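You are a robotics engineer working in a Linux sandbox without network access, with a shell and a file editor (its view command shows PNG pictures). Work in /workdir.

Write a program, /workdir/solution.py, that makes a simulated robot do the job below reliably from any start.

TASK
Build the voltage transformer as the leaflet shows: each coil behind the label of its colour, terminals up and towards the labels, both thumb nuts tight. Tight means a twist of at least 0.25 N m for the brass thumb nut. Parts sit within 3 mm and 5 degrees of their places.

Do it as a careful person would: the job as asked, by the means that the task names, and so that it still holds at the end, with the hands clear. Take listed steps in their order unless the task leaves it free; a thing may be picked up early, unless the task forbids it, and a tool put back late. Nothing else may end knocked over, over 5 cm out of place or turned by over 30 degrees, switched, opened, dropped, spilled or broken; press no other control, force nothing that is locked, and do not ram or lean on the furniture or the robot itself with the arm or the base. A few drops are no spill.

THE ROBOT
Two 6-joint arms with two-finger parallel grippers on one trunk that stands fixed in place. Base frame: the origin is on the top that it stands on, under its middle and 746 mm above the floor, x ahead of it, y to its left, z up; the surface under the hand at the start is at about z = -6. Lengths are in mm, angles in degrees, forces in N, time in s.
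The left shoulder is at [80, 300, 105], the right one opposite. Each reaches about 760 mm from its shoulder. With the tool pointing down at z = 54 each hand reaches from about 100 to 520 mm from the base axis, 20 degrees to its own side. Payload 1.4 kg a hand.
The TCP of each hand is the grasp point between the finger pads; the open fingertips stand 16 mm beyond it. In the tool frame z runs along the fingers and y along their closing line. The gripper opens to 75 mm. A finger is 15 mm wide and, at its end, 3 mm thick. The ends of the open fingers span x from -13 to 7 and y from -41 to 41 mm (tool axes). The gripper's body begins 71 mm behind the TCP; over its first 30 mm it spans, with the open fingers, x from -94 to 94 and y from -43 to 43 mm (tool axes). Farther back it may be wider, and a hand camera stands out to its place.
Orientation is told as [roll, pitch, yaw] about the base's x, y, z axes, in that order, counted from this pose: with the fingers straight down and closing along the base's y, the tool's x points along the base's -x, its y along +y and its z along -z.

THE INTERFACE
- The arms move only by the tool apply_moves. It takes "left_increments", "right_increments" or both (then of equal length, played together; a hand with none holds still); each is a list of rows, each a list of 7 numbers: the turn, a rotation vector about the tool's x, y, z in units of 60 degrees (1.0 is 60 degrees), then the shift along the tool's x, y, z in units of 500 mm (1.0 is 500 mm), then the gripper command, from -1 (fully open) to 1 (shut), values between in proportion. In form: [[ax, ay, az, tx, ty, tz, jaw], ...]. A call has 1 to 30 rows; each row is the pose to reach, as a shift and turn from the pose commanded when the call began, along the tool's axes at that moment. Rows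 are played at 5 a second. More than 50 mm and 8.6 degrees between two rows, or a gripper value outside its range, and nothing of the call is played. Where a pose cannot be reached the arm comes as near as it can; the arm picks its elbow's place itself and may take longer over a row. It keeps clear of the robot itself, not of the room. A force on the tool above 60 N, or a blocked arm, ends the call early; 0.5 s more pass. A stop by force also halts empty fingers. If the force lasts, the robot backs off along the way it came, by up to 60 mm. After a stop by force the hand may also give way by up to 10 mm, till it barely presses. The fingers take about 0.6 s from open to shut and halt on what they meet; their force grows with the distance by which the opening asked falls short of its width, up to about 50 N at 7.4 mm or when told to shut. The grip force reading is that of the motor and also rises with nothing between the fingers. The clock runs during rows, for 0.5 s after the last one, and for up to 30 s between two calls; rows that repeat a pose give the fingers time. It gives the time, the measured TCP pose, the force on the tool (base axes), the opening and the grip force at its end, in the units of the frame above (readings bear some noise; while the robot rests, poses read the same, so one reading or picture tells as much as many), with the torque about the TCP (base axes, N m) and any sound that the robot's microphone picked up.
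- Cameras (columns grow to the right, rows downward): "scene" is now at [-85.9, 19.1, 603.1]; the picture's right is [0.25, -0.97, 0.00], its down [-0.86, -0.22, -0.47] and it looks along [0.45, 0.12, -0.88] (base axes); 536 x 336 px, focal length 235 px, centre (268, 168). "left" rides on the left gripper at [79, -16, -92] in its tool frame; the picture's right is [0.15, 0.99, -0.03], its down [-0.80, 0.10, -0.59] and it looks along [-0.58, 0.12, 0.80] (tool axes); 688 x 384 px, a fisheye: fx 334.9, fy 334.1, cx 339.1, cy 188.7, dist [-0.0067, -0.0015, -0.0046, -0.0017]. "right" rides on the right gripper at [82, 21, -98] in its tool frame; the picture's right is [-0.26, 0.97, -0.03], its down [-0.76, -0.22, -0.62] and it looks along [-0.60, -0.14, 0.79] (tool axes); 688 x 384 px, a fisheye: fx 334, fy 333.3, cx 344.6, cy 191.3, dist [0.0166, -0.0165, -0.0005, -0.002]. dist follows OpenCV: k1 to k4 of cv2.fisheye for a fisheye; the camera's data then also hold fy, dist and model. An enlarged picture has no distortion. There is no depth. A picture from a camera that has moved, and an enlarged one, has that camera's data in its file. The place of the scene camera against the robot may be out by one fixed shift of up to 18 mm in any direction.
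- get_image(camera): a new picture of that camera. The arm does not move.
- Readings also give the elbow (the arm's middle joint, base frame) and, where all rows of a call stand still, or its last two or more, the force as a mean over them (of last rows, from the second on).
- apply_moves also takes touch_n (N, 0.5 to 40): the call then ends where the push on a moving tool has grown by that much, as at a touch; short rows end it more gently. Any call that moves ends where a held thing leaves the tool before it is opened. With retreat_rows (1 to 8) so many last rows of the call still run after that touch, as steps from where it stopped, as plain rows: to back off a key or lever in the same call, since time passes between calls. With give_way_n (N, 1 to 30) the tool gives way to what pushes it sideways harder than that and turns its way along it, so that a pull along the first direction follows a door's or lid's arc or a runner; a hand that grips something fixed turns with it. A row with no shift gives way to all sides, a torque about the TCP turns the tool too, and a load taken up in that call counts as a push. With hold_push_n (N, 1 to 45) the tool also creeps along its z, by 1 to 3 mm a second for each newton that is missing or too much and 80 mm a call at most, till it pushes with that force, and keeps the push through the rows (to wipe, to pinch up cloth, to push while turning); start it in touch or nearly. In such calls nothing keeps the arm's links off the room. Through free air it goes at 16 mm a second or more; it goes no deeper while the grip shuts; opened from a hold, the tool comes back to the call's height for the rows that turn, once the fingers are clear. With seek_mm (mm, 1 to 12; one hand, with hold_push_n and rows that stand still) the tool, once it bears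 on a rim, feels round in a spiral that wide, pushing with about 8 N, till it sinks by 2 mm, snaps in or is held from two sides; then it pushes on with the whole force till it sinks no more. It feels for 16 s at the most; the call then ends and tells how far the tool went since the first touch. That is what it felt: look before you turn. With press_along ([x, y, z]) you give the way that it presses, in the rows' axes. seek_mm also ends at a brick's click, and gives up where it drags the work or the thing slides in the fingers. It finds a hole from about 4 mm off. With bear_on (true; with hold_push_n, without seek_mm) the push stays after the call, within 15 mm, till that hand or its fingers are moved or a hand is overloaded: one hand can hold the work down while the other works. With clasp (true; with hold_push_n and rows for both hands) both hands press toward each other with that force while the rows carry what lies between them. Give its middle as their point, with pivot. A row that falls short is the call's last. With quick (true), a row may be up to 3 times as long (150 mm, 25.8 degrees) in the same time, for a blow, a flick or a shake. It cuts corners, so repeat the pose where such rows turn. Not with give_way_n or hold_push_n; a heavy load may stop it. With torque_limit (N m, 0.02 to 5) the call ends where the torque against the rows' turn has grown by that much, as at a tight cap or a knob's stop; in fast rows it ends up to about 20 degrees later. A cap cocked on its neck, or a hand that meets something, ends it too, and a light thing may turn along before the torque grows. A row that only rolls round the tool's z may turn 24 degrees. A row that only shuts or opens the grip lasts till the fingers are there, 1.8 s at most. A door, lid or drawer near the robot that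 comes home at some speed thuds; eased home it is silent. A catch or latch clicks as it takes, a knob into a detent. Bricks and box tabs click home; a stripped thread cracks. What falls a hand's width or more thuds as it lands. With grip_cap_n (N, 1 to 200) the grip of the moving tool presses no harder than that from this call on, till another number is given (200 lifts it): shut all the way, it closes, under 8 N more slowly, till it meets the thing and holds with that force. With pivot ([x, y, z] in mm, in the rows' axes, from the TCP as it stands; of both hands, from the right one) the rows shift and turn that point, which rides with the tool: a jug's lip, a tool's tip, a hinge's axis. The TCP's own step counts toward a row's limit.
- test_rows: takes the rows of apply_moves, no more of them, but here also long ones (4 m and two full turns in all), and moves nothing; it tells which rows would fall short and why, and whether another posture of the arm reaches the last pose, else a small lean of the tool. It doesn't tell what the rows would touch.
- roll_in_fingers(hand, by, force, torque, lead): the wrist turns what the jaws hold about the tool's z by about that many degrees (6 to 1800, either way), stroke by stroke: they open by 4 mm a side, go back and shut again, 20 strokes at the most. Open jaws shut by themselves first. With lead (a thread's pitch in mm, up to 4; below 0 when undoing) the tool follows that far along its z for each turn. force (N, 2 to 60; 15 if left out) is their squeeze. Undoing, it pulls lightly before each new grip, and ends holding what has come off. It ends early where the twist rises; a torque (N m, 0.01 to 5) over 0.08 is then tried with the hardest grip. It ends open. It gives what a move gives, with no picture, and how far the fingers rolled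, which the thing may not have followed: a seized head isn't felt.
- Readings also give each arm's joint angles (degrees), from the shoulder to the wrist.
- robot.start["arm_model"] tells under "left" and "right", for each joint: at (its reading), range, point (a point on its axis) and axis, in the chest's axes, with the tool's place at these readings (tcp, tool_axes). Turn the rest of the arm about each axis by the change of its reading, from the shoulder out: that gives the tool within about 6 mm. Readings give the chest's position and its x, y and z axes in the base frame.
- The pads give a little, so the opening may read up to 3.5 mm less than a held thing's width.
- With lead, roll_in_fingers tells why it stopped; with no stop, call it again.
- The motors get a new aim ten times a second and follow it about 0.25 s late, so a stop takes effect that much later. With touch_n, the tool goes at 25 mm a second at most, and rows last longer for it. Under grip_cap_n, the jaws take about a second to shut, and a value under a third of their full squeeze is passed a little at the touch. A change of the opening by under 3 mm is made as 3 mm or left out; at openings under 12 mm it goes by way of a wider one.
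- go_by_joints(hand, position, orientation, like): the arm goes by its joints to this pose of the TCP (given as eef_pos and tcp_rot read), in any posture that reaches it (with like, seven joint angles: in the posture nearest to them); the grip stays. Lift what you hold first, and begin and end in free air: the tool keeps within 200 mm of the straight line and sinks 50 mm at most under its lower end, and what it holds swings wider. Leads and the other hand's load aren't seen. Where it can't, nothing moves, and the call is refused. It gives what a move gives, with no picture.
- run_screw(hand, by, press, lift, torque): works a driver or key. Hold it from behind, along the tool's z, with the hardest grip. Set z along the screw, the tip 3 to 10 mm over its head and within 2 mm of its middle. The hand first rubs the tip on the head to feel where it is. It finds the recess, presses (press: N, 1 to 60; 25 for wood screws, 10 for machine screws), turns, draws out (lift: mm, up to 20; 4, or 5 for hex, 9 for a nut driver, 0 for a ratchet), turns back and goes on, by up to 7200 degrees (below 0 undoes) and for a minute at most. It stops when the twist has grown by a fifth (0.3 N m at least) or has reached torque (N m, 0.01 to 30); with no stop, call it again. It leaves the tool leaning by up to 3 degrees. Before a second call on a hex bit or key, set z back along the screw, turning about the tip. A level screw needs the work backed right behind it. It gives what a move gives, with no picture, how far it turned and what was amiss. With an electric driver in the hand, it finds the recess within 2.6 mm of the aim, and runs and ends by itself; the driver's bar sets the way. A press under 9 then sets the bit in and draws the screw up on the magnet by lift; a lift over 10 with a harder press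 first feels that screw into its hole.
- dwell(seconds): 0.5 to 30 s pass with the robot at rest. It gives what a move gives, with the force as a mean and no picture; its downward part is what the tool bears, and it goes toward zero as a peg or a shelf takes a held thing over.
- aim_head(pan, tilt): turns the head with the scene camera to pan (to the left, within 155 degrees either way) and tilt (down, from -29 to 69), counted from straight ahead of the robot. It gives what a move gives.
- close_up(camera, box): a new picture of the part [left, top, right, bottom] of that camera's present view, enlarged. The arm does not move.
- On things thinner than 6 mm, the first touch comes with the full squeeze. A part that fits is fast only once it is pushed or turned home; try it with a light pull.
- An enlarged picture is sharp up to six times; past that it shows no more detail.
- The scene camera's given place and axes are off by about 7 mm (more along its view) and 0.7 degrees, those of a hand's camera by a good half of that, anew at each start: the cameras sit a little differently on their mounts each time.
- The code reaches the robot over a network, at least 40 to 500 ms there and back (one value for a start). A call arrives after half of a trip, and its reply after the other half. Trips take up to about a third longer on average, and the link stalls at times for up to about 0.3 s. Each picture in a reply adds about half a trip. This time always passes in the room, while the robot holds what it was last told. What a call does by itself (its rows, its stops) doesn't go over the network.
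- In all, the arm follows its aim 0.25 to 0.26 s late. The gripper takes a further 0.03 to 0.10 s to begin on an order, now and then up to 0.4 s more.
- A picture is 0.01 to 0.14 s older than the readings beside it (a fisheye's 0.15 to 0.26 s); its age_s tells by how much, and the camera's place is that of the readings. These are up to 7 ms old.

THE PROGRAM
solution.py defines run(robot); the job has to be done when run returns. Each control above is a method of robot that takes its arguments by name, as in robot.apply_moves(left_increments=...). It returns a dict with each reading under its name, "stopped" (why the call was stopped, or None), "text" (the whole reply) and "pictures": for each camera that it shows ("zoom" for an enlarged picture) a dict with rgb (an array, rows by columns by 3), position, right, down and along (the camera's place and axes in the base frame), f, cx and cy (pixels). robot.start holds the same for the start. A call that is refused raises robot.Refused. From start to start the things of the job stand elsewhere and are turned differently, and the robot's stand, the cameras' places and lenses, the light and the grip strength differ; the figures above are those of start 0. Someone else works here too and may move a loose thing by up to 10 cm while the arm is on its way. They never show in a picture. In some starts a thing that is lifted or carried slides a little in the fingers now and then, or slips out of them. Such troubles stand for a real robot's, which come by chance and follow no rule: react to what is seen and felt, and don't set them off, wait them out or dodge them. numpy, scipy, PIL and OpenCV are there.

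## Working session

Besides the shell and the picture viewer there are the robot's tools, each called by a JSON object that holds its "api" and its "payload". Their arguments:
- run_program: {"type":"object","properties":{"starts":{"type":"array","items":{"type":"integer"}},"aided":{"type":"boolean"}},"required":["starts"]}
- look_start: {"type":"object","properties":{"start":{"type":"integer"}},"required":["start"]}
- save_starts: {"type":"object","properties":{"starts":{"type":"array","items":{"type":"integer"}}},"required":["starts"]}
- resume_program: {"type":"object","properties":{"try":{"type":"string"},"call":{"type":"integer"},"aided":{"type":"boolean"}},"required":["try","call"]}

Start 0 reads:
time_s: 0.0
left_eef_pos: [399.7, 296.5, 116.0]
left_tcp_rot: [-0.4, -0.5, 0.3]
left_wrist_force: [-0.5, -0.1, -0.6]
left_moment: [-0.01, 0.04, 0.03]
left_grip_width: 74.9
left_finger_force: 0.2
left_joint angles: [0.3, 24.5, 0.0, 76.7, 78.3, 89.6, 0.6]
left_elbow: [189.0, 299.0, 345.0]
right_eef_pos: [400.0, -299.5, 130.9]
right_tcp_rot: [-0.1, -29.1, -0.7]
right_wrist_force: [-0.7, -0.7, -1.2]
right_moment: [-0.01, 0.0, 0.04]
right_grip_width: 74.9
right_finger_force: 0.2
right_joint angles: [0.2, -2.4, 0.0, 107.6, 45.6, 90.5, 0.8]
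right_elbow: [68.9, -299.8, 369.1]
chest position: [0.0, -0.1, 105.1]
chest axes: [[1.0, 0.0, 0.0], [0.0, 1.0, 0.0], [0.0, 0.0, 1.0]]
head pan, tilt: [14.4, 62.1]
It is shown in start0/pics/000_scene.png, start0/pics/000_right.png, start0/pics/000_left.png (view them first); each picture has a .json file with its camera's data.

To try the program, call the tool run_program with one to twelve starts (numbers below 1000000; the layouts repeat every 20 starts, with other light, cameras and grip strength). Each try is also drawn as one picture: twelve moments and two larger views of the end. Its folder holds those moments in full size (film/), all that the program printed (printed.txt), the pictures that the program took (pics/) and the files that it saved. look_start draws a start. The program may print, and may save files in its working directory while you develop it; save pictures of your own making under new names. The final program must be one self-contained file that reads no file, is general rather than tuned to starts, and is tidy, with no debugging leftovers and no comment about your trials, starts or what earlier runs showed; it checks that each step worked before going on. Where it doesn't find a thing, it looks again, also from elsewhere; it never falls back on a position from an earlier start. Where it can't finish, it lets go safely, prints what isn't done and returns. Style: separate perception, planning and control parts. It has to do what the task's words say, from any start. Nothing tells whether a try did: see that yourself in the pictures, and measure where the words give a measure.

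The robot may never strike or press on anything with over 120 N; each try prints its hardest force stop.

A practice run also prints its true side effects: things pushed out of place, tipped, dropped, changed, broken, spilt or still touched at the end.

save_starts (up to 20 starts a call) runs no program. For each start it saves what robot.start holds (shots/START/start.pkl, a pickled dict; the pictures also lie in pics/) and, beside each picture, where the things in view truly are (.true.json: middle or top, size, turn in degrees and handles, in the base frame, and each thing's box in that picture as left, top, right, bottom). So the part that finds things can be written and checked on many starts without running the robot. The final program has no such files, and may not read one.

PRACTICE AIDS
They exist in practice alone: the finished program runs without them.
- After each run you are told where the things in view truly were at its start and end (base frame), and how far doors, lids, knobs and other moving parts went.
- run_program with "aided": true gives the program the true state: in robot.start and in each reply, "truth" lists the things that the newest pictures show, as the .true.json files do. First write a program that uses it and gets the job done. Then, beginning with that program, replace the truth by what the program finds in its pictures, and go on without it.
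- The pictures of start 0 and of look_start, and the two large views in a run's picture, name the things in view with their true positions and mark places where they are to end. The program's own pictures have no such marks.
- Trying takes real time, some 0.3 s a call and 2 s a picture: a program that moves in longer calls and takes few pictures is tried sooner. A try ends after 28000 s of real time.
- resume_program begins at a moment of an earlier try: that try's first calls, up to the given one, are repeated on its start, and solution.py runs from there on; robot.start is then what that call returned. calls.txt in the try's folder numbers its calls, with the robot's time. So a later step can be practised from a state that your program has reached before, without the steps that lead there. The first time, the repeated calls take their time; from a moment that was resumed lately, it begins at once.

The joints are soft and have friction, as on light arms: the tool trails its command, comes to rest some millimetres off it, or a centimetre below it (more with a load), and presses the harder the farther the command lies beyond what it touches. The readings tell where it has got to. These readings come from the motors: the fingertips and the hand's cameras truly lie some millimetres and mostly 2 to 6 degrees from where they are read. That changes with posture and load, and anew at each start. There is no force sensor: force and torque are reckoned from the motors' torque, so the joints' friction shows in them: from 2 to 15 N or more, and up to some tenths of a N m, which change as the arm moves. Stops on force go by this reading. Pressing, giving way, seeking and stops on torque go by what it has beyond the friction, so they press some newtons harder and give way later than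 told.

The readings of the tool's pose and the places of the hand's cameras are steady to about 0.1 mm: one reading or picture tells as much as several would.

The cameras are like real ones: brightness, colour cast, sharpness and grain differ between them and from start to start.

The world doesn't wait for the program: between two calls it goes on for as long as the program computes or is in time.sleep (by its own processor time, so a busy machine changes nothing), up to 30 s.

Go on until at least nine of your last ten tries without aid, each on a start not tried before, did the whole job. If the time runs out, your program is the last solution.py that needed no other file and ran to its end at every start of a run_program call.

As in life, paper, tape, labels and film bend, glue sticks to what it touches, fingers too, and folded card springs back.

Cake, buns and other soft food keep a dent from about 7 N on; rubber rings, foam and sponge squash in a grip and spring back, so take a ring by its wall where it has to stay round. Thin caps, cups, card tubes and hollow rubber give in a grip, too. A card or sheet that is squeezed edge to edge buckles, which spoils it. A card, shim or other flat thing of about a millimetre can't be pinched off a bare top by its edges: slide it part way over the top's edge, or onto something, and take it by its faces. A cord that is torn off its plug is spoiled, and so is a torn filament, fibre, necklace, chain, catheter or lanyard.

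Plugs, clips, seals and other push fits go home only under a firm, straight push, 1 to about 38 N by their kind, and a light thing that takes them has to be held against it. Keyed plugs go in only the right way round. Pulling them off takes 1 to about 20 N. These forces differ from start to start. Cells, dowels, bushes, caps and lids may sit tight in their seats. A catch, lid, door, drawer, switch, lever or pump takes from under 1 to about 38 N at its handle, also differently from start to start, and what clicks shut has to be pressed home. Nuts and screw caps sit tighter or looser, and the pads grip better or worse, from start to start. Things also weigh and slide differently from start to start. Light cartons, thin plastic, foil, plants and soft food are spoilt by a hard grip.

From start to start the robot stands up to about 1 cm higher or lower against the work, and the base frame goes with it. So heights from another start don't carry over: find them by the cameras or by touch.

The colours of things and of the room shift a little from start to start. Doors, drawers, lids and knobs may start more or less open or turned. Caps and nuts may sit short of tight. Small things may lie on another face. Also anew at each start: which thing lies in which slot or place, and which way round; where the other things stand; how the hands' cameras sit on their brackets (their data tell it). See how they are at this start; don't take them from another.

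```bash
cd /workdir; ls -laR . | head -50; cat start0/pics/*.json; nproc; python3 -V
```

```text
.:
total 16
drwxr-xr-x  4 agent agent 4096 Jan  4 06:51 .
drwxr-xr-x 22 root  root  4096 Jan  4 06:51 ..
drwxr-xr-x  2 agent agent 4096 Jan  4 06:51 pics
drwxr-xr-x  3 agent agent 4096 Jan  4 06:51 start0

./pics:
total 8
drwxr-xr-x 2 agent agent 4096 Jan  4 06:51 .
drwxr-xr-x 4 agent agent 4096 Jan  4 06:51 ..

./start0:
total 12
drwxr-xr-x 3 agent agent 4096 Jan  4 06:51 .
drwxr-xr-x 4 agent agent 4096 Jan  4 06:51 ..
drwxr-xr-x 2 agent agent 4096 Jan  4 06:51 pics

./start0/pics:
total 992
drwxr-xr-x 2 agent agent   4096 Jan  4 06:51 .
drwxr-xr-x 3 agent agent   4096 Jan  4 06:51 ..
-rw-r--r-- 1 agent agent    273 Jan  1  1970 000_left.json
-rw-r--r-- 1 agent agent 399454 Jan  1  1970 000_left.png
-rw-r--r-- 1 agent agent    274 Jan  1  1970 000_right.json
-rw-r--r-- 1 agent agent 326034 Jan  1  1970 000_right.png
-rw-r--r-- 1 agent agent    194 Jan  1  1970 000_scene.json
-rw-r--r-- 1 agent agent 263972 Jan  1  1970 000_scene.png
{"position": [320.1, 280.7, 207.0], "right": [-0.1597, 0.9869, 0.0254], "down": [0.7928, 0.1128, 0.5989], "along": [0.5881, 0.1157, -0.8004], "f": 334.9, "cx": 339.1, "cy": 188.7, "fy": 334.1, "dist": [-0.0067, -0.0015, -0.0046, -0.0017], "model": "fisheye", "age_s": 0.22}{"position": [280.1, -276.3, 176.2], "right": [0.2254, 0.9631, 0.1472], "down": [0.3583, -0.2225, 0.9067], "along": [0.9059, -0.1517, -0.3953], "f": 334.0, "cx": 344.6, "cy": 191.3, "fy": 333.3, "dist": [0.0166, -0.0165, -0.0005, -0.002], "model": "fisheye", "age_s": 0.179}{"position": [-85.9, 19.1, 603.1], "right": [0.2495, -0.9684, 0.0], "down": [-0.8554, -0.2204, -0.4687], "along": [0.4538, 0.1169, -0.8834], "f": 234.9, "cx": 268.0, "cy": 168.0, "age_s": 0.027}2
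Python 3.13.15
```

View /workdir/start0/pics/000_scene.png

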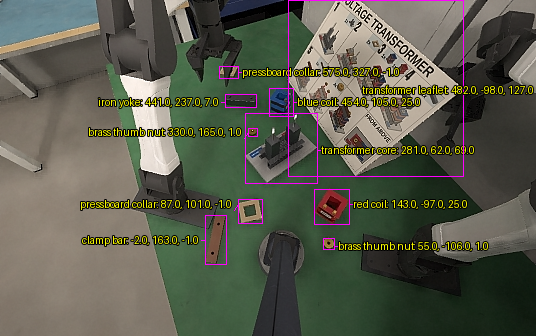

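View /workdir/start0/pics/000_right.png

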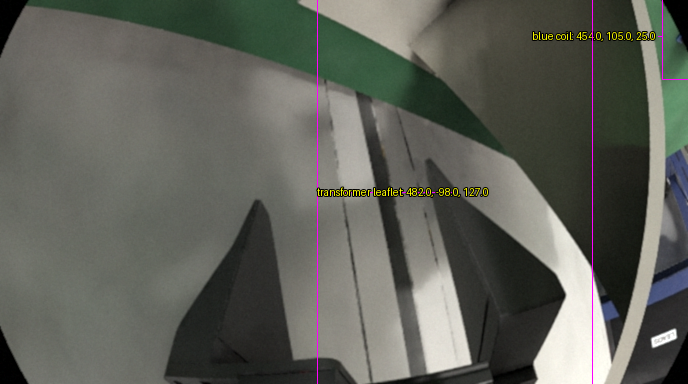

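View /workdir/start0/pics/000_left.png

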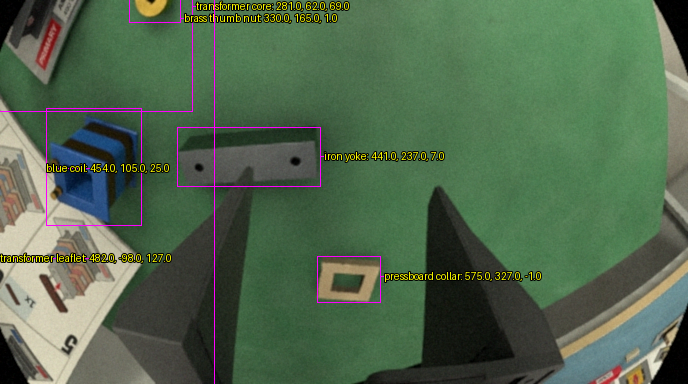

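{"api": "save_starts", "payload": {"starts": [0,1,2,3,4,5,6,7,8,9,10,11,12,13,14,15,16,17,18,19]}}

```text
shots/0: start.pkl, pics/000_scene.true.json, pics/000_right.true.json, pics/000_left.true.json
shots/1: start.pkl, pics/000_scene.true.json, pics/000_right.true.json, pics/000_left.true.json
shots/2: start.pkl, pics/000_scene.true.json, pics/000_right.true.json, pics/000_left.true.json
shots/3: start.pkl, pics/000_scene.true.json, pics/000_right.true.json, pics/000_left.true.json
shots/4: start.pkl, pics/000_scene.true.json, pics/000_right.true.json, pics/000_left.true.json
shots/5: start.pkl, pics/000_scene.true.json, pics/000_right.true.json, pics/000_left.true.json
shots/6: start.pkl, pics/000_scene.true.json, pics/000_right.true.json, pics/000_left.true.json
shots/7: start.pkl, pics/000_scene.true.json, pics/000_right.true.json, pics/000_left.true.json
shots/8: start.pkl, pics/000_scene.true.json, pics/000_right.true.json, pics/000_left.true.json
shots/9: start.pkl, pics/000_scene.true.json, pics/000_right.true.json, pics/000_left.true.json
shots/10: start.pkl, pics/000_scene.true.json, pics/000_right.true.json, pics/000_left.true.json
shots/11: start.pkl, pics/000_scene.true.json, pics/000_right.true.json, pics/000_left.true.json
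shots/12: start.pkl, pics/000_scene.true.json, pics/000_right.true.json, pics/000_left.true.json
shots/13: start.pkl, pics/000_scene.true.json, pics/000_right.true.json, pics/000_left.true.json
shots/14: start.pkl, pics/000_scene.true.json, pics/000_right.true.json, pics/000_left.true.json
shots/15: start.pkl, pics/000_scene.true.json, pics/000_right.true.json, pics/000_left.true.json
shots/16: start.pkl, pics/000_scene.true.json, pics/000_right.true.json, pics/000_left.true.json
start 17: the simulator could not run this start; take another
shots/18: start.pkl, pics/000_scene.true.json, pics/000_right.true.json, pics/000_left.true.json
shots/19: start.pkl, pics/000_scene.true.json, pics/000_right.true.json, pics/000_left.true.json
```

```bash
cd /workdir; ls -R shots/0; cat shots/0/pics/000_scene.true.json; echo; python3 -c "
import pickle
d=pickle.load(open('shots/0/start.pkl','rb'))
for k,v in d.items():
    if k=='pictures':
        for c,p in v.items():
            print(c,{a:(b if a!='rgb' else b.shape) for a,b in p.items()})
    else: print(k,':',v)
"; pip list 2>/dev/null; free -g
```

```text
shots/0:
pics
start.pkl

shots/0/pics:
000_left.json
000_left.png
000_left.true.json
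000_right.json
000_right.png
000_right.true.json
000_scene.json
000_scene.png
000_scene.true.json
{"time_s": 0.0, "things": [{"name": "transformer core", "centre": [281.0, 62.0, 69.0], "size": [190.0, 110.0, 150.0], "yaw": 142.0, "tilt": 0, "foot_top_z": [-6.0, 144.0], "box": [245, 113, 317, 183]}, {"name": "pressboard collar", "centre": [575.0, 327.0, -1.0], "size": [54.0, 54.0, 9.0], "yaw": -91.0, "tilt": 0, "foot_top_z": [-6.0, 3.0], "box": [219, 66, 238, 78]}, {"name": "red coil", "centre": [143.0, -97.0, 25.0], "size": [56.0, 56.0, 62.0], "yaw": -111.0, "tilt": 0, "foot_top_z": [-6.0, 56.0], "box": [314, 189, 349, 224]}, {"name": "pressboard collar", "centre": [87.0, 101.0, -1.0], "size": [54.0, 54.0, 9.0], "yaw": -153.0, "tilt": 0, "foot_top_z": [-6.0, 3.0], "box": [238, 199, 262, 223]}, {"name": "blue coil", "centre": [454.0, 105.0, 25.0], "size": [56.0, 56.0, 62.0], "yaw": -15.0, "tilt": 0, "foot_top_z": [-6.0, 56.0], "box": [269, 88, 293, 116]}, {"name": "iron yoke", "centre": [441.0, 237.0, 7.0], "size": [98.0, 28.0, 26.0], "yaw": -80.0, "tilt": 0, "foot_top_z": [-6.0, 20.0], "box": [225, 94, 256, 107]}, {"name": "clamp bar", "centre": [-2.0, 163.0, -1.0], "size": [112.0, 26.0, 9.0], "yaw": -172.0, "tilt": 0, "foot_top_z": [-6.0, 3.0], "box": [205, 215, 226, 264]}, {"name": "brass thumb nut", "centre": [330.0, 165.0, 1.0], "size": [26.0, 26.0, 13.0], "yaw": 63.0, "tilt": 0, "foot_top_z": [-6.0, 7.0], "box": [248, 128, 257, 136]}, {"name": "brass thumb nut", "centre": [55.0, -106.0, 1.0], "size": [26.0, 26.0, 13.0], "yaw": 36.0, "tilt": 0, "foot_top_z": [-6.0, 7.0], "box": [323, 238, 334, 249]}, {"name": "transformer leaflet", "centre": [482.0, -98.0, 127.0], "size": [420.0, 193.0, 265.0], "yaw": -141.0, "tilt": 0, "foot_top_z": [-6.0, 259.0], "box": [288, 0, 463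, 176]}]}
stopped : None
text : time_s: 0.0
left_eef_pos: [399.7, 296.5, 116.0]
left_tcp_rot: [-0.4, -0.5, 0.3]
left_wrist_force: [-0.5, -0.1, -0.6]
left_moment: [-0.01, 0.04, 0.03]
left_grip_width: 74.9
left_finger_force: 0.2
left_joint angles: [0.3, 24.5, 0.0, 76.7, 78.3, 89.6, 0.6]
left_elbow: [189.0, 299.0, 345.0]
right_eef_pos: [400.0, -299.5, 130.9]
right_tcp_rot: [-0.1, -29.1, -0.7]
right_wrist_force: [-0.7, -0.7, -1.2]
right_moment: [-0.01, 0.0, 0.04]
right_grip_width: 74.9
right_finger_force: 0.2
right_joint angles: [0.2, -2.4, 0.0, 107.6, 45.6, 90.5, 0.8]
right_elbow: [68.9, -299.8, 369.1]
chest position: [0.0, -0.1, 105.1]
chest axes: [[1.0, 0.0, 0.0], [0.0, 1.0, 0.0], [0.0, 0.0, 1.0]]
head pan, tilt: [14.4, 62.1]
time_s : 0.0
left_eef_pos : [399.7, 296.5, 116.0]
left_tcp_rot : [-0.4, -0.5, 0.3]
left_wrist_force : [-0.5, -0.1, -0.6]
left_moment : [-0.01, 0.04, 0.03]
left_grip_width : 74.9
left_finger_force : 0.2
left_joint angles : [0.3, 24.5, 0.0, 76.7, 78.3, 89.6, 0.6]
left_elbow : [189.0, 299.0, 345.0]
right_eef_pos : [400.0, -299.5, 130.9]
right_tcp_rot : [-0.1, -29.1, -0.7]
right_wrist_force : [-0.7, -0.7, -1.2]
right_moment : [-0.01, 0.0, 0.04]
right_grip_width : 74.9
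right_finger_force : 0.2
right_joint angles : [0.2, -2.4, 0.0, 107.6, 45.6, 90.5, 0.8]
right_elbow : [68.9, -299.8, 369.1]
chest position : [0.0, -0.1, 105.1]
chest axes : [[1.0, 0.0, 0.0], [0.0, 1.0, 0.0], [0.0, 0.0, 1.0]]
head pan, tilt : [14.4, 62.1]
scene {'position': array([-85.9,  19.1, 603.1]), 'right': array([ 0.2495, -0.9684,  0.    ]), 'down': array([-0.8554, -0.2204, -0.4687]), 'along': array([ 0.4538,  0.1169, -0.8834]), 'f': 234.9, 'cx': 268.0, 'cy': 168.0, 'age_s': 0.027, 'rgb': (336, 536, 3)}
right {'position': array([ 280.1, -276.3,  176.2]), 'right': array([0.2254, 0.9631, 0.1472]), 'down': array([ 0.3583, -0.2225,  0.9067]), 'along': array([ 0.9059, -0.1517, -0.3953]), 'f': 334.0, 'cx': 344.6, 'cy': 191.3, 'fy': 333.3, 'dist': array([ 0.0166, -0.0165, -0.0005, -0.002 ]), 'model': 'fisheye', 'age_s': 0.179, 'rgb': (384, 688, 3)}
left {'position': array([320.1, 280.7, 207. ]), 'right': array([-0.1597,  0.9869,  0.0254]), 'down': array([0.7928, 0.1128, 0.5989]), 'along': array([ 0.5881,  0.1157, -0.8004]), 'f': 334.9, 'cx': 339.1, 'cy': 188.7, 'fy': 334.1, 'dist': array([-0.0067, -0.0015, -0.0046, -0.0017]), 'model': 'fisheye', 'age_s': 0.22, 'rgb': (384, 688, 3)}
arm_model : {'left': {'at': [0.3, 24.49, 0.0, 76.65, 78.31, 89.56, 0.59], 'range': [[-148.0, 173.0], [-88.0, 118.0], [0.0, 0.0], [2.0, 175.0], [-88.0, 88.0], [2.0, 178.0], [-118.0, 118.0]], 'point': [[60.0, 300.0, -40.9], [80.0, 299.9, 0.0], [80.0, 299.9, 0.0], [189.4, 299.3, 240.3], [441.4, 298.0, 251.8], [481.6, 297.8, 178.2], [442.5, 297.7, 142.5]], 'axis': [[0.0, 0.0, -1.0], [0.0053, 1.0, 0.0], [0.0, 0.0, 0.0], [0.0053, 1.0, 0.0], [0.0053, 1.0, 0.0], [0.9999, -0.0053, 0.0095], [-0.0094, 0.0078, 0.9999]], 'slides': [False, False, False, False, False, False, False], 'tcp': [399.7, 296.5, 11.1],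 'tool_axes': [[-0.9999, -0.005, -0.0094], [-0.0049, 1.0, -0.0078], [0.0094, -0.0078, -0.9999]]}, 'right': {'at': [0.24, -2.36, 0.0, 107.58, 45.63, 90.54, 0.81], 'range': [[-148.0, 173.0], [-88.0, 118.0], [0.0, 0.0], [2.0, 175.0], [-88.0, 88.0], [2.0, 178.0], [-118.0, 118.0]], 'point': [[60.0, -300.0, -40.9], [80.0, -299.9, 0.0], [80.0, -299.9, 0.0], [69.1, -299.9, 263.8], [321.3, -298.9, 257.4], [391.8, -298.6, 212.0], [374.5, -299.0, 161.9]], 'axis': [[0.0, 0.0, 1.0], [-0.0043, 1.0, 0.0], [0.0, 0.0, 0.0], [-0.0043, 1.0, 0.0], [-0.0043, 1.0, 0.0], [-0.8734, -0.0037, -0.487], [0.487, -0.0073, -0.8734]], 'slides': [False, False, False, False, False, False, False], 'tcp': [399.9, -299.5, 26.1], 'tool_axes': [[-0.8733, 0.0104, -0.4871], [0.0126, 0.9999, -0.0013], [0.487, -0.0073, -0.8734]]}}
               total        used        free      shared  buff/cache   available
Mem:               3           0           3           0           0           3
Swap:              0           0           0
```

```bash
cd /workdir; python3 -c "
import cv2,numpy,scipy;print(cv2.__version__,numpy.__version__,scipy.__version__)"; which gcc g++ cc; cat > /tmp/a.py <<'E'
import json,pickle,os
for s in range(20):
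    if not os.path.exists(f'shots/{s}/start.pkl'): continue
    d=pickle.load(open(f'shots/{s}/start.pkl','rb'))
    print('==',s,d['left_eef_pos'],d['left_tcp_rot'],d['right_eef_pos'],d['right_tcp_rot'],d['head pan, tilt'],d['pictures']['scene']['position'],d['pictures']['scene']['f'])
    seen=set()
    for c in ['scene','left','right']:
      for t in json.load(open(f'shots/{s}/pics/000_{c}.true.json'))['things']:
        k=(t['name'],tuple(t['centre']))
        if k in seen: continue
        seen.add(k)
        print('  ',c[0],t['name'],[int(x) for x in t['centre']],[int(x) for x in t['size']],t['yaw'],t['tilt'],{a:b for a,b in t.items() if a not in ('name','centre','size','yaw','tilt','box','foot_top_z')} or '')
E
python3 /tmp/a.py
python3 -c "
from PIL import Image
import os
ss=[s for s in range(20) if os.path.exists(f'shots/{s}/start.pkl')]
for k in range(0,len(ss),9):
    W=Image.new('RGB',(536*3,336*3))
    for i,s in enumerate(ss[k:k+9]):
        W.paste(Image.open(f'shots/{s}/pics/000_scene.png'),(i%3*536,i//3*336))
    W.save(f'/tmp/m{k//9}.png')
"
```

```text
4.12.0 2.3.5 1.16.1
== 0 [399.7, 296.5, 116.0] [-0.4, -0.5, 0.3] [400.0, -299.5, 130.9] [-0.1, -29.1, -0.7] [14.4, 62.1] [-85.9  19.1 603.1] 234.9
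   s transformer core [281, 62, 69] [190, 110, 150] 142.0 0 
   s pressboard collar [575, 327, -1] [54, 54, 9] -91.0 0 
   s red coil [143, -97, 25] [56, 56, 62] -111.0 0 
   s pressboard collar [87, 101, -1] [54, 54, 9] -153.0 0 
   s blue coil [454, 105, 25] [56, 56, 62] -15.0 0 
   s iron yoke [441, 237, 7] [98, 28, 26] -80.0 0 
   s clamp bar [-2, 163, -1] [112, 26, 9] -172.0 0 
   s brass thumb nut [330, 165, 1] [26, 26, 13] 63.0 0 
   s brass thumb nut [55, -106, 1] [26, 26, 13] 36.0 0 
   s transformer leaflet [482, -98, 127] [420, 193, 265] -141.0 0 
== 1 [399.3, 296.3, 132.2] [-0.5, -0.4, 0.5] [398.8, -296.6, 130.7] [0.4, -0.3, -0.6] [-18.1, 60.6] [-85.  -24.5 605.1] 262.9
   s transformer core [180, -166, 67] [190, 110, 150] 85.0 0 
   s pressboard collar [283, 148, -4] [54, 54, 9] -67.0 0 
   s red coil [430, 58, 23] [56, 56, 62] -110.0 0 
   s pressboard collar [382, -49, -4] [54, 54, 9] 175.0 0 
   s blue coil [424, -181, 23] [56, 56, 62] 110.0 0 
   s iron yoke [91, -67, 5] [98, 28, 26] 97.0 0 
   s clamp bar [540, -415, -4] [112, 26, 9] -34.0 0 
   s brass thumb nut [413, 225, -2] [26, 26, 13] -115.0 0 
   s brass thumb nut [290, -372, -2] [26, 26, 13] 41.0 0 
   s transformer leaflet [590, -112, 124] [420, 193, 265] -88.0 0 
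== 2 [388.7, 219.1, 130.6] [-0.4, -0.2, -0.5] [156.9, -537.4, 131.2] [0.1, 0.7, -0.5] [-39.6, 55.6] [-93.4 -54.9 612.3] 222.0
   s transformer core [405, -216, 75] [190, 110, 150] 10.0 0 
   s pressboard collar [209, -292, 4] [54, 54, 9] -168.0 0 
   s red coil [521, -313, 31] [56, 56, 62] -56.0 0 
   s pressboard collar [587, -426, 4] [54, 54, 9] -135.0 0 
   s blue coil [318, -88, 31] [56, 56, 62] 148.0 0 
   s iron yoke [148, -149, 13] [98, 28, 26] 63.0 0 
   s clamp bar [389, -514, 4] [112, 26, 9] -141.0 0 
   s brass thumb nut [87, 14, 6] [26, 26, 13] 77.0 0 
   s brass thumb nut [688, -352, 6] [26, 26, 13] -53.0 0 
   s transformer leaflet [576, -68, 132] [420, 193, 265] -47.0 0 
== 3 [301.5, 241.6, 127.1] [-0.4, -0.4, -0.6] [399.4, -298.0, 130.6] [0.4, -0.5, 0.4] [-17.6, 56.0] [-78.3 -26.  611.8] 218.4
   s transformer core [296, -214, 75] [190, 110, 150] -49.0 0 
   s pressboard collar [154, 54, 4] [54, 54, 9] 117.0 0 
   s red coil [534, -231, 31] [56, 56, 62] 8.0 0 
   s pressboard collar [253, -337, 4] [54, 54, 9] -157.0 0 
   s blue coil [240, -24, 31] [56, 56, 62] -17.0 0 
   s iron yoke [436, -131, 13] [98, 28, 26] -9.0 0 
   s clamp bar [427, -397, 4] [112, 26, 9] 129.0 0 
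   s brass thumb nut [75, -87, 6] [26, 26, 13] -101.0 0 
   s brass thumb nut [585, -396, 6] [26, 26, 13] 55.0 0 
   s transformer leaflet [526, -7, 132] [420, 193, 265] -39.0 0 
== 4 [399.5, 296.0, 130.2] [-0.6, -0.4, 0.4] [399.1, -296.2, 130.7] [0.5, -0.3, -0.4] [17.4, 55.4] [-77.4  25.9 612.6] 244.9
   s transformer core [206, 213, 71] [190, 110, 150] 74.0 0 
   s pressboard collar [393, -173, 0] [54, 54, 9] -73.0 0 
   s red coil [390, 243, 27] [56, 56, 62] 165.0 0 
   s pressboard collar [267, -115, 0] [54, 54, 9] 31.0 0 
   s blue coil [454, -29, 27] [56, 56, 62] -98.0 0 
   s iron yoke [364, 94, 9] [98, 28, 26] 44.0 0 
   s clamp bar [141, -186, 0] [112, 26, 9] -57.0 0 
   s brass thumb nut [330, 486, 2] [26, 26, 13] 75.0 0 
   s brass thumb nut [422, 85, 2] [26, 26, 13] 132.0 0 
   s transformer leaflet [618, 54, 129] [420, 193, 265] -100.0 0 
== 5 [388.7, 218.7, 130.5] [-0.6, -0.2, -0.6] [399.6, -296.7, 130.8] [0.5, -0.4, -0.5] [-22.1, 54.4] [-78.5 -33.1 614.1] 249.1
   s transformer core [426, -184, 69] [190, 110, 150] -33.0 0 
   s pressboard collar [111, -134, -1] [54, 54, 9] -74.0 0 
   s red coil [571, -283, 25] [56, 56, 62] 175.0 0 
   s pressboard collar [256, -331, -1] [54, 54, 9] -64.0 0 
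   s blue coil [308, -5, 25] [56, 56, 62] -19.0 0 
   s iron yoke [226, 70, 7] [98, 28, 26] 60.0 0 
   s clamp bar [505, -400, -1] [112, 26, 9] 19.0 0 
   s brass thumb nut [119, 72, 1] [26, 26, 13] 178.0 0 
   s brass thumb nut [776, -347, 1] [26, 26, 13] 61.0 0 
   s transformer leaflet [562, 8, 127] [420, 193, 265] -33.0 0 
== 6 [399.4, 296.2, 130.2] [-0.5, -0.4, 0.4] [399.7, -297.2, 130.5] [0.3, -0.4, -0.5] [-6.4, 61.1] [-82.6  -8.7 604.3] 268.3
   s transformer core [215, 43, 70] [190, 110, 150] 2.0 0 
   s pressboard collar [170, 185, 0] [54, 54, 9] 156.0 0 
   s red coil [320, 159, 26] [56, 56, 62] -118.0 0 
   s pressboard collar [391, 38, 0] [54, 54, 9] -158.0 0 
   s blue coil [329, -185, 26] [56, 56, 62] -91.0 0 
   s iron yoke [418, 290, 8] [98, 28, 26] 67.0 0 
   s clamp bar [223, -265, 0] [112, 26, 9] 122.0 0 
   s brass thumb nut [222, 271, 2] [26, 26, 13] 139.0 0 
   s brass thumb nut [292, -375, 2] [26, 26, 13] -21.0 0 
   s transformer leaflet [607, 103, 128] [420, 193, 265] -90.0 0 
== 7 [399.7, 296.0, 118.9] [-0.6, -0.4, 0.6] [398.2, -296.8, 132.0] [0.5, -0.1, -0.5] [5.6, 61.9] [-83.5   7.4 603.4] 276.2
   s transformer core [150, 91, 71] [190, 110, 150] 85.0 0 
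   s pressboard collar [342, 169, 1] [54, 54, 9] -12.0 0 
   s red coil [299, 268, 27] [56, 56, 62] 174.0 0 
   s pressboard collar [287, -270, 1] [54, 54, 9] -47.0 0 
   s blue coil [349, 60, 27] [56, 56, 62] -75.0 0 
   s iron yoke [320, 360, 9] [98, 28, 26] -4.0 0 
   s clamp bar [337, -90, 1] [112, 26, 9] -82.0 0 
   s brass thumb nut [277, 441, 3] [26, 26, 13] 110.0 0 
   s brass thumb nut [300, -203, 3] [26, 26, 13] -67.0 0 
   s transformer leaflet [553, 135, 129] [420, 193, 265] -91.0 0 
== 8 [308.6, 296.8, 132.7] [-0.4, -0.4, 0.5] [157.1, -537.3, 131.2] [0.1, 0.6, -0.6] [-15.6, 56.4] [-78.  -22.8 611.1] 228.5
   s transformer core [368, -202, 72] [190, 110, 150] 144.0 0 
   s pressboard collar [243, 70, 2] [54, 54, 9] 51.0 0 
   s red coil [496, -371, 28] [56, 56, 62] -22.0 0 
   s pressboard collar [419, -579, 2] [54, 54, 9] 51.0 0 
   s blue coil [202, -103, 28] [56, 56, 62] -61.0 0 
   s iron yoke [350, -2, 10] [98, 28, 26] 97.0 0 
   s clamp bar [672, -408, 2] [112, 26, 9] -166.0 0 
   s brass thumb nut [93, 16, 4] [26, 26, 13] -124.0 0 
   s brass thumb nut [570, -539, 4] [26, 26, 13] 90.0 0 
   s transformer leaflet [573, -10, 130] [420, 193, 265] -47.0 0 
== 9 [308.0, 296.4, 129.6] [-0.5, -0.3, 0.4] [400.0, -296.8, 130.7] [0.5, -0.5, -0.5] [-11.4, 47.7] [-65.3 -19.  624.8] 225.7
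   s transformer core [385, -202, 71] [190, 110, 150] -39.0 0 
   s pressboard collar [454, -112, 0] [54, 54, 9] 91.0 0 
   s red coil [174, -83, 27] [56, 56, 62] 8.0 0 
   s pressboard collar [282, -447, 0] [54, 54, 9] -103.0 0 
   s blue coil [491, -319, 27] [56, 56, 62] -11.0 0 
   s iron yoke [227, -278, 9] [98, 28, 26] 12.0 0 
   s clamp bar [686, -213, 0] [112, 26, 9] -134.0 0 
   s brass thumb nut [247, 51, 2] [26, 26, 13] -40.0 0 
   s brass thumb nut [579, -155, 2] [26, 26, 13] 8.0 0 
   s transformer leaflet [530, 54, 128] [420, 193, 265] -39.0 0 
== 10 [308.8, 296.1, 128.9] [-0.6, -0.4, 0.4] [308.6, -296.6, 130.0] [0.5, -0.4, -0.4] [-11.3, 56.6] [-76.8 -16.6 610.9] 216.0
   s transformer core [284, -348, 71] [190, 110, 150] -57.0 0 
   s pressboard collar [197, 86, 0] [54, 54, 9] 91.0 0 
   s red coil [539, -296, 27] [56, 56, 62] 131.0 0 
   s pressboard collar [478, -235, 0] [54, 54, 9] 145.0 0 
   s blue coil [398, -169, 27] [56, 56, 62] 99.0 0 
   s iron yoke [191, -114, 9] [98, 28, 26] -58.0 0 
   s clamp bar [487, -469, 0] [112, 26, 9] 27.0 0 
   s brass thumb nut [261, 23, 2] [26, 26, 13] -82.0 0 
   s brass thumb nut [695, -355, 2] [26, 26, 13] -1.0 0 
   s transformer leaflet [605, -6, 128] [420, 193, 265] -47.0 0 
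== 11 [399.6, 296.8, 132.6] [-0.5, -0.4, 0.5] [399.3, -296.2, 130.5] [0.5, -0.4, -0.6] [-0.1, 59.3] [-7.920e+01 -1.000e-01  6.069e+02] 271.7
   s transformer core [204, 51, 65] [190, 110, 150] 87.0 0 
   s pressboard collar [454, 409, -5] [54, 54, 9] -152.0 0 
   s red coil [336, 148, 21] [56, 56, 62] 51.0 0 
   s pressboard collar [153, -134, -5] [54, 54, 9] -65.0 0 
   s blue coil [371, -184, 21] [56, 56, 62] -138.0 0 
   s iron yoke [465, 133, 3] [98, 28, 26] 60.0 0 
   s clamp bar [229, -395, -5] [112, 26, 9] 147.0 0 
   s brass thumb nut [303, 284, -3] [26, 26, 13] -5.0 0 
   s brass thumb nut [371, -254, -3] [26, 26, 13] -30.0 0 
   s transformer leaflet [602, -15, 123] [420, 193, 265] -94.0 0 
== 12 [399.5, 296.5, 132.3] [-0.4, -0.4, 0.5] [399.4, -296.5, 130.5] [0.5, -0.4, -0.5] [-21.7, 55.3] [-79.6 -32.1 612.7] 277.1
   s transformer core [627, 12, 71] [190, 110, 150] -18.0 0 
   s pressboard collar [632, -183, 1] [54, 54, 9] 112.0 0 
   s red coil [273, -37, 27] [56, 56, 62] -179.0 0 
   s pressboard collar [147, -161, 1] [54, 54, 9] 133.0 0 
   s blue coil [458, -228, 27] [56, 56, 62] 140.0 0 
   s iron yoke [655, -331, 9] [98, 28, 26] 148.0 0 
   s clamp bar [344, -150, 1] [112, 26, 9] 72.0 0 
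   s brass thumb nut [760, -167, 3] [26, 26, 13] -92.0 0 
   s brass thumb nut [91, 32, 3] [26, 26, 13] -90.0 0 
   s transformer leaflet [368, -410, 129] [420, 193, 265] 169.0 0 
== 13 [399.5, 296.9, 129.3] [-0.4, -0.4, 0.4] [308.2, -296.8, 130.1] [0.5, -0.3, -0.4] [22.7, 62.8] [-90.5  29.1 602.1] 272.5
   s transformer core [341, 34, 72] [190, 110, 150] -149.0 0 
   s pressboard collar [276, 171, 1] [54, 54, 9] -164.0 0 
   s red coil [406, 237, 28] [56, 56, 62] -120.0 0 
   s pressboard collar [133, 83, 1] [54, 54, 9] -58.0 0 
   s blue coil [258, -107, 28] [56, 56, 62] 19.0 0 
   s iron yoke [655, 255, 10] [98, 28, 26] 45.0 0 
   s clamp bar [96, -100, 1] [112, 26, 9] -50.0 0 
   s brass thumb nut [536, 439, 3] [26, 26, 13] -54.0 0 
   s brass thumb nut [208, -148, 3] [26, 26, 13] 55.0 0 
   s transformer leaflet [519, -98, 129] [420, 193, 265] -120.0 0 
== 14 [399.4, 296.5, 129.3] [-0.6, -0.4, 0.4] [300.8, -241.2, 130.0] [0.6, -0.2, 0.6] [8.1, 61.2] [-82.9  11.  604.3] 246.1
   s transformer core [381, 43, 70] [190, 110, 150] -154.0 0 
   s pressboard collar [564, 173, 0] [54, 54, 9] 26.0 0 
   s red coil [175, 51, 26] [56, 56, 62] -112.0 0 
   s pressboard collar [245, -69, 0] [54, 54, 9] -20.0 0 
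   s blue coil [454, 296, 26] [56, 56, 62] -5.0 0 
   s iron yoke [201, 271, 8] [98, 28, 26] -61.0 0 
   s clamp bar [86, -163, 0] [112, 26, 9] -35.0 0 
   s brass thumb nut [608, 405, 2] [26, 26, 13] 13.0 0 
   s brass thumb nut [94, -54, 2] [26, 26, 13] -68.0 0 
   s transformer leaflet [536, -83, 128] [420, 193, 265] -133.0 0 
== 15 [399.5, 296.6, 129.0] [-0.5, -0.4, 0.5] [308.4, -296.7, 130.2] [0.4, -0.3, -0.5] [4.1, 56.9] [-75.8   6.1 610.3] 241.7
   s transformer core [419, 75, 66] [190, 110, 150] 26.0 0 
   s pressboard collar [726, 298, -5] [54, 54, 9] 19.0 0 
   s red coil [593, 84, 22] [56, 56, 62] -138.0 0 
   s pressboard collar [268, 207, -5] [54, 54, 9] 123.0 0 
   s blue coil [269, -24, 22] [56, 56, 62] -128.0 0 
   s iron yoke [365, 289, 4] [98, 28, 26] -101.0 0 
   s clamp bar [149, 0, -5] [112, 26, 9] -6.0 0 
   s brass thumb nut [715, 135, -3] [26, 26, 13] -163.0 0 
   s brass thumb nut [193, -55, -3] [26, 26, 13] -16.0 0 
   s transformer leaflet [504, -132, 123] [420, 193, 265] -164.0 0 
== 16 [399.7, 296.5, 129.7] [-0.5, -0.5, 0.4] [398.8, -296.8, 130.7] [0.5, -0.3, -0.5] [19.1, 58.7] [-82.7  26.7 607.8] 264.9
   s transformer core [398, 171, 65] [190, 110, 150] -77.0 0 
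   s pressboard collar [253, 10, -5] [54, 54, 9] 4.0 0 
   s red coil [604, 186, 21] [56, 56, 62] -30.0 0 
   s pressboard collar [368, 3, -5] [54, 54, 9] 111.0 0 
   s blue coil [189, 165, 21] [56, 56, 62] -116.0 0 
   s iron yoke [-6, 158, 3] [98, 28, 26] -30.0 0 
   s clamp bar [448, -28, -5] [112, 26, 9] -127.0 0 
   s brass thumb nut [37, 75, -3] [26, 26, 13] 6.0 0 
   s brass thumb nut [778, 289, -3] [26, 26, 13] 28.0 0 
   s transformer leaflet [356, 406, 123] [420, 193, 265] 13.0 0 
== 18 [308.3, 296.4, 129.8] [-0.5, -0.3, 0.3] [399.0, -296.1, 130.7] [0.5, -0.3, -0.5] [11.3, 59.2] [-80.6  15.9 607. ] 219.4
   s transformer core [296, 215, 65] [190, 110, 150] -177.0 0 
   s pressboard collar [199, 354, -5] [54, 54, 9] -34.0 0 
   s red coil [291, 47, 21] [56, 56, 62] -91.0 0 
   s pressboard collar [379, -14, -5] [54, 54, 9] 156.0 0 
   s blue coil [455, 204, 21] [56, 56, 62] -106.0 0 
   s iron yoke [365, 488, 3] [98, 28, 26] -83.0 0 
   s clamp bar [199, -173, -5] [112, 26, 9] -4.0 0 
   s brass thumb nut [490, 376, -3] [26, 26, 13] -38.0 0 
   s brass thumb nut [291, -125, -3] [26, 26, 13] 163.0 0 
   s transformer leaflet [637, 232, 123] [420, 193, 265] -99.0 0 
== 19 [399.9, 296.3, 123.3] [-0.4, -0.5, 0.4] [399.5, -296.6, 130.3] [0.5, -0.4, -0.5] [11.9, 59.3] [-81.   16.7 606.9] 218.9
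   s transformer core [210, 196, 65] [190, 110, 150] -139.0 0 
   s pressboard collar [461, 414, -5] [54, 54, 9] -165.0 0 
   s red coil [433, 105, 21] [56, 56, 62] 180.0 0 
   s pressboard collar [303, 28, -5] [54, 54, 9] 148.0 0 
   s blue coil [520, 240, 21] [56, 56, 62] -152.0 0 
   s iron yoke [354, 433, 3] [98, 28, 26] -47.0 0 
   s clamp bar [461, -3, -5] [112, 26, 9] 6.0 0 
   s brass thumb nut [224, -134, -3] [26, 26, 13] -25.0 0 
   s transformer leaflet [652, 106, 123] [420, 193, 265] -100.0 0 which: no gcc in (/usr/local/sbin:/usr/local/bin:/usr/sbin:/usr/bin:/sbin:/bin)
which: no g++ in (/usr/local/sbin:/usr/local/bin:/usr/sbin:/usr/bin:/sbin:/bin)
which: no cc in (/usr/local/sbin:/usr/local/bin:/usr/sbin:/usr/bin:/sbin:/bin)
```

View /tmp/m0.png

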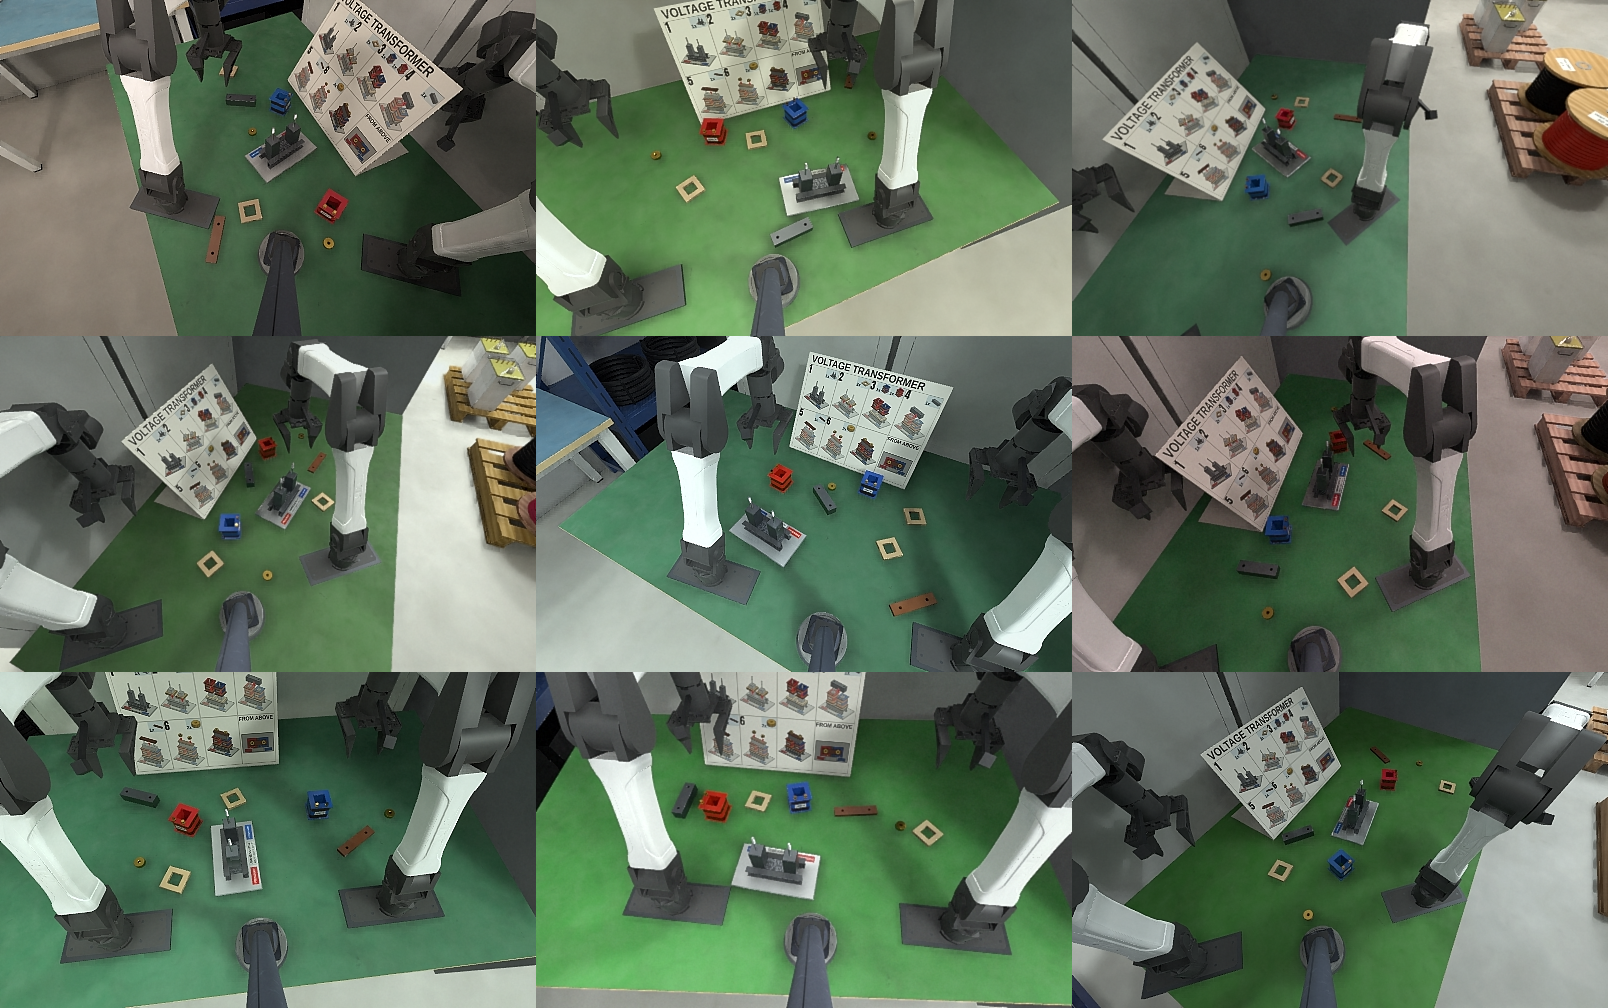

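View /tmp/m1.png

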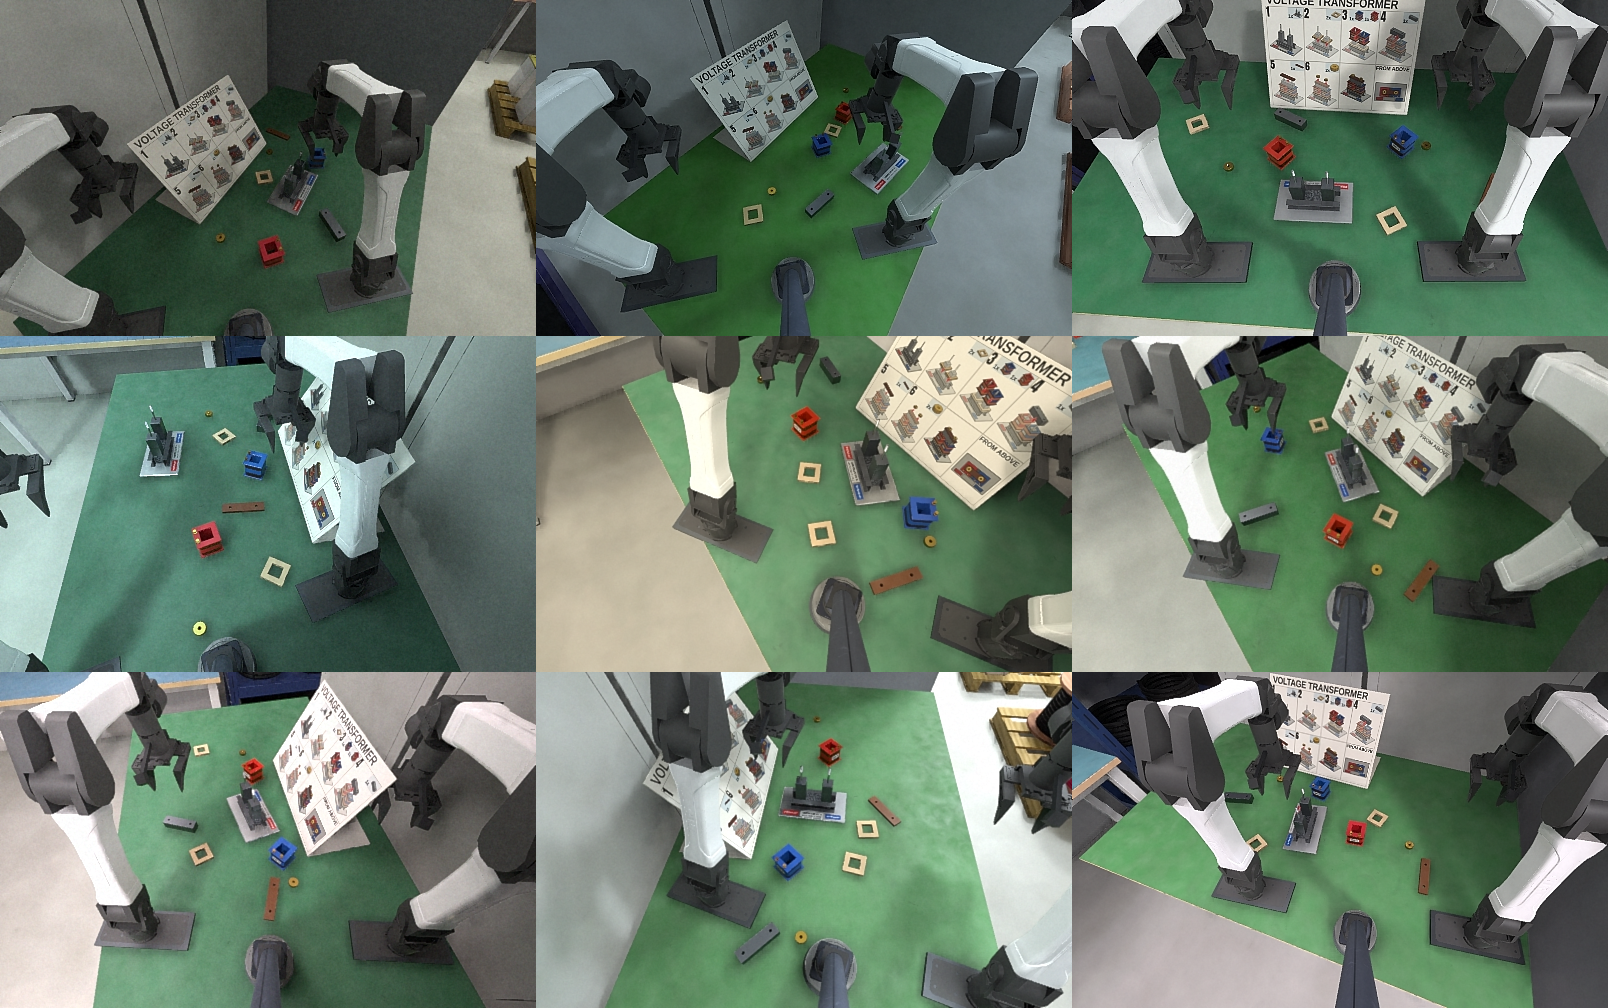

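```bash
cd /workdir; cat > solution.py <<'E'
import numpy as np, json
def run(robot):
    print([a for a in dir(robot) if not a.startswith('_')])
    print(json.dumps(robot.start['truth'])[:3000])
    r=robot.aim_head(pan=0,tilt=45)
    print(r['text']); print(r.keys(), r['pictures'].keys())
    r=robot.get_image(camera='scene')
    print(r['text']); print(r.keys())
    tr=r['truth']
    print(tr)
    things = tr['things'] if isinstance(tr,dict) and 'things' in tr else tr
    P=r['pictures']['scene']
    def proj(p):
        d=np.array(p)-P['position']
        return P['cx']+P['f']*d@P['right']/(d@P['along']),P['cy']+P['f']*d@P['down']/(d@P['along'])
    u,v=proj([602,-15,123])
    for box in ([u-75,v-55,u+75,v+55],[u-75,v-50,u+5,v+5],[u-5,v-50,u+75,v+5],[u-75,v-5,u+5,v+50],[u-5,v-5,u+75,v+50]):
        z=robot.close_up(camera='scene',box=[int(x) for x in box])
        print(z['text'],{k:(x if k!='rgb' else x.shape) for k,x in z['pictures']['zoom'].items()})
    for p,w in (([204,51,65],50),([336,148,21],25),([371,-184,21],25),([153,-134,-5],25),([303,284,-3],25),([465,133,3],25)):
        u,v=proj(p)
        z=robot.close_up(camera='scene',box=[int(x) for x in (u-w,v-w,u+w,v+w)])
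        print(z['text'],{k:(x if k!='rgb' else x.shape) for k,x in z['pictures']['zoom'].items()})
E
```

```text
(no output)
```

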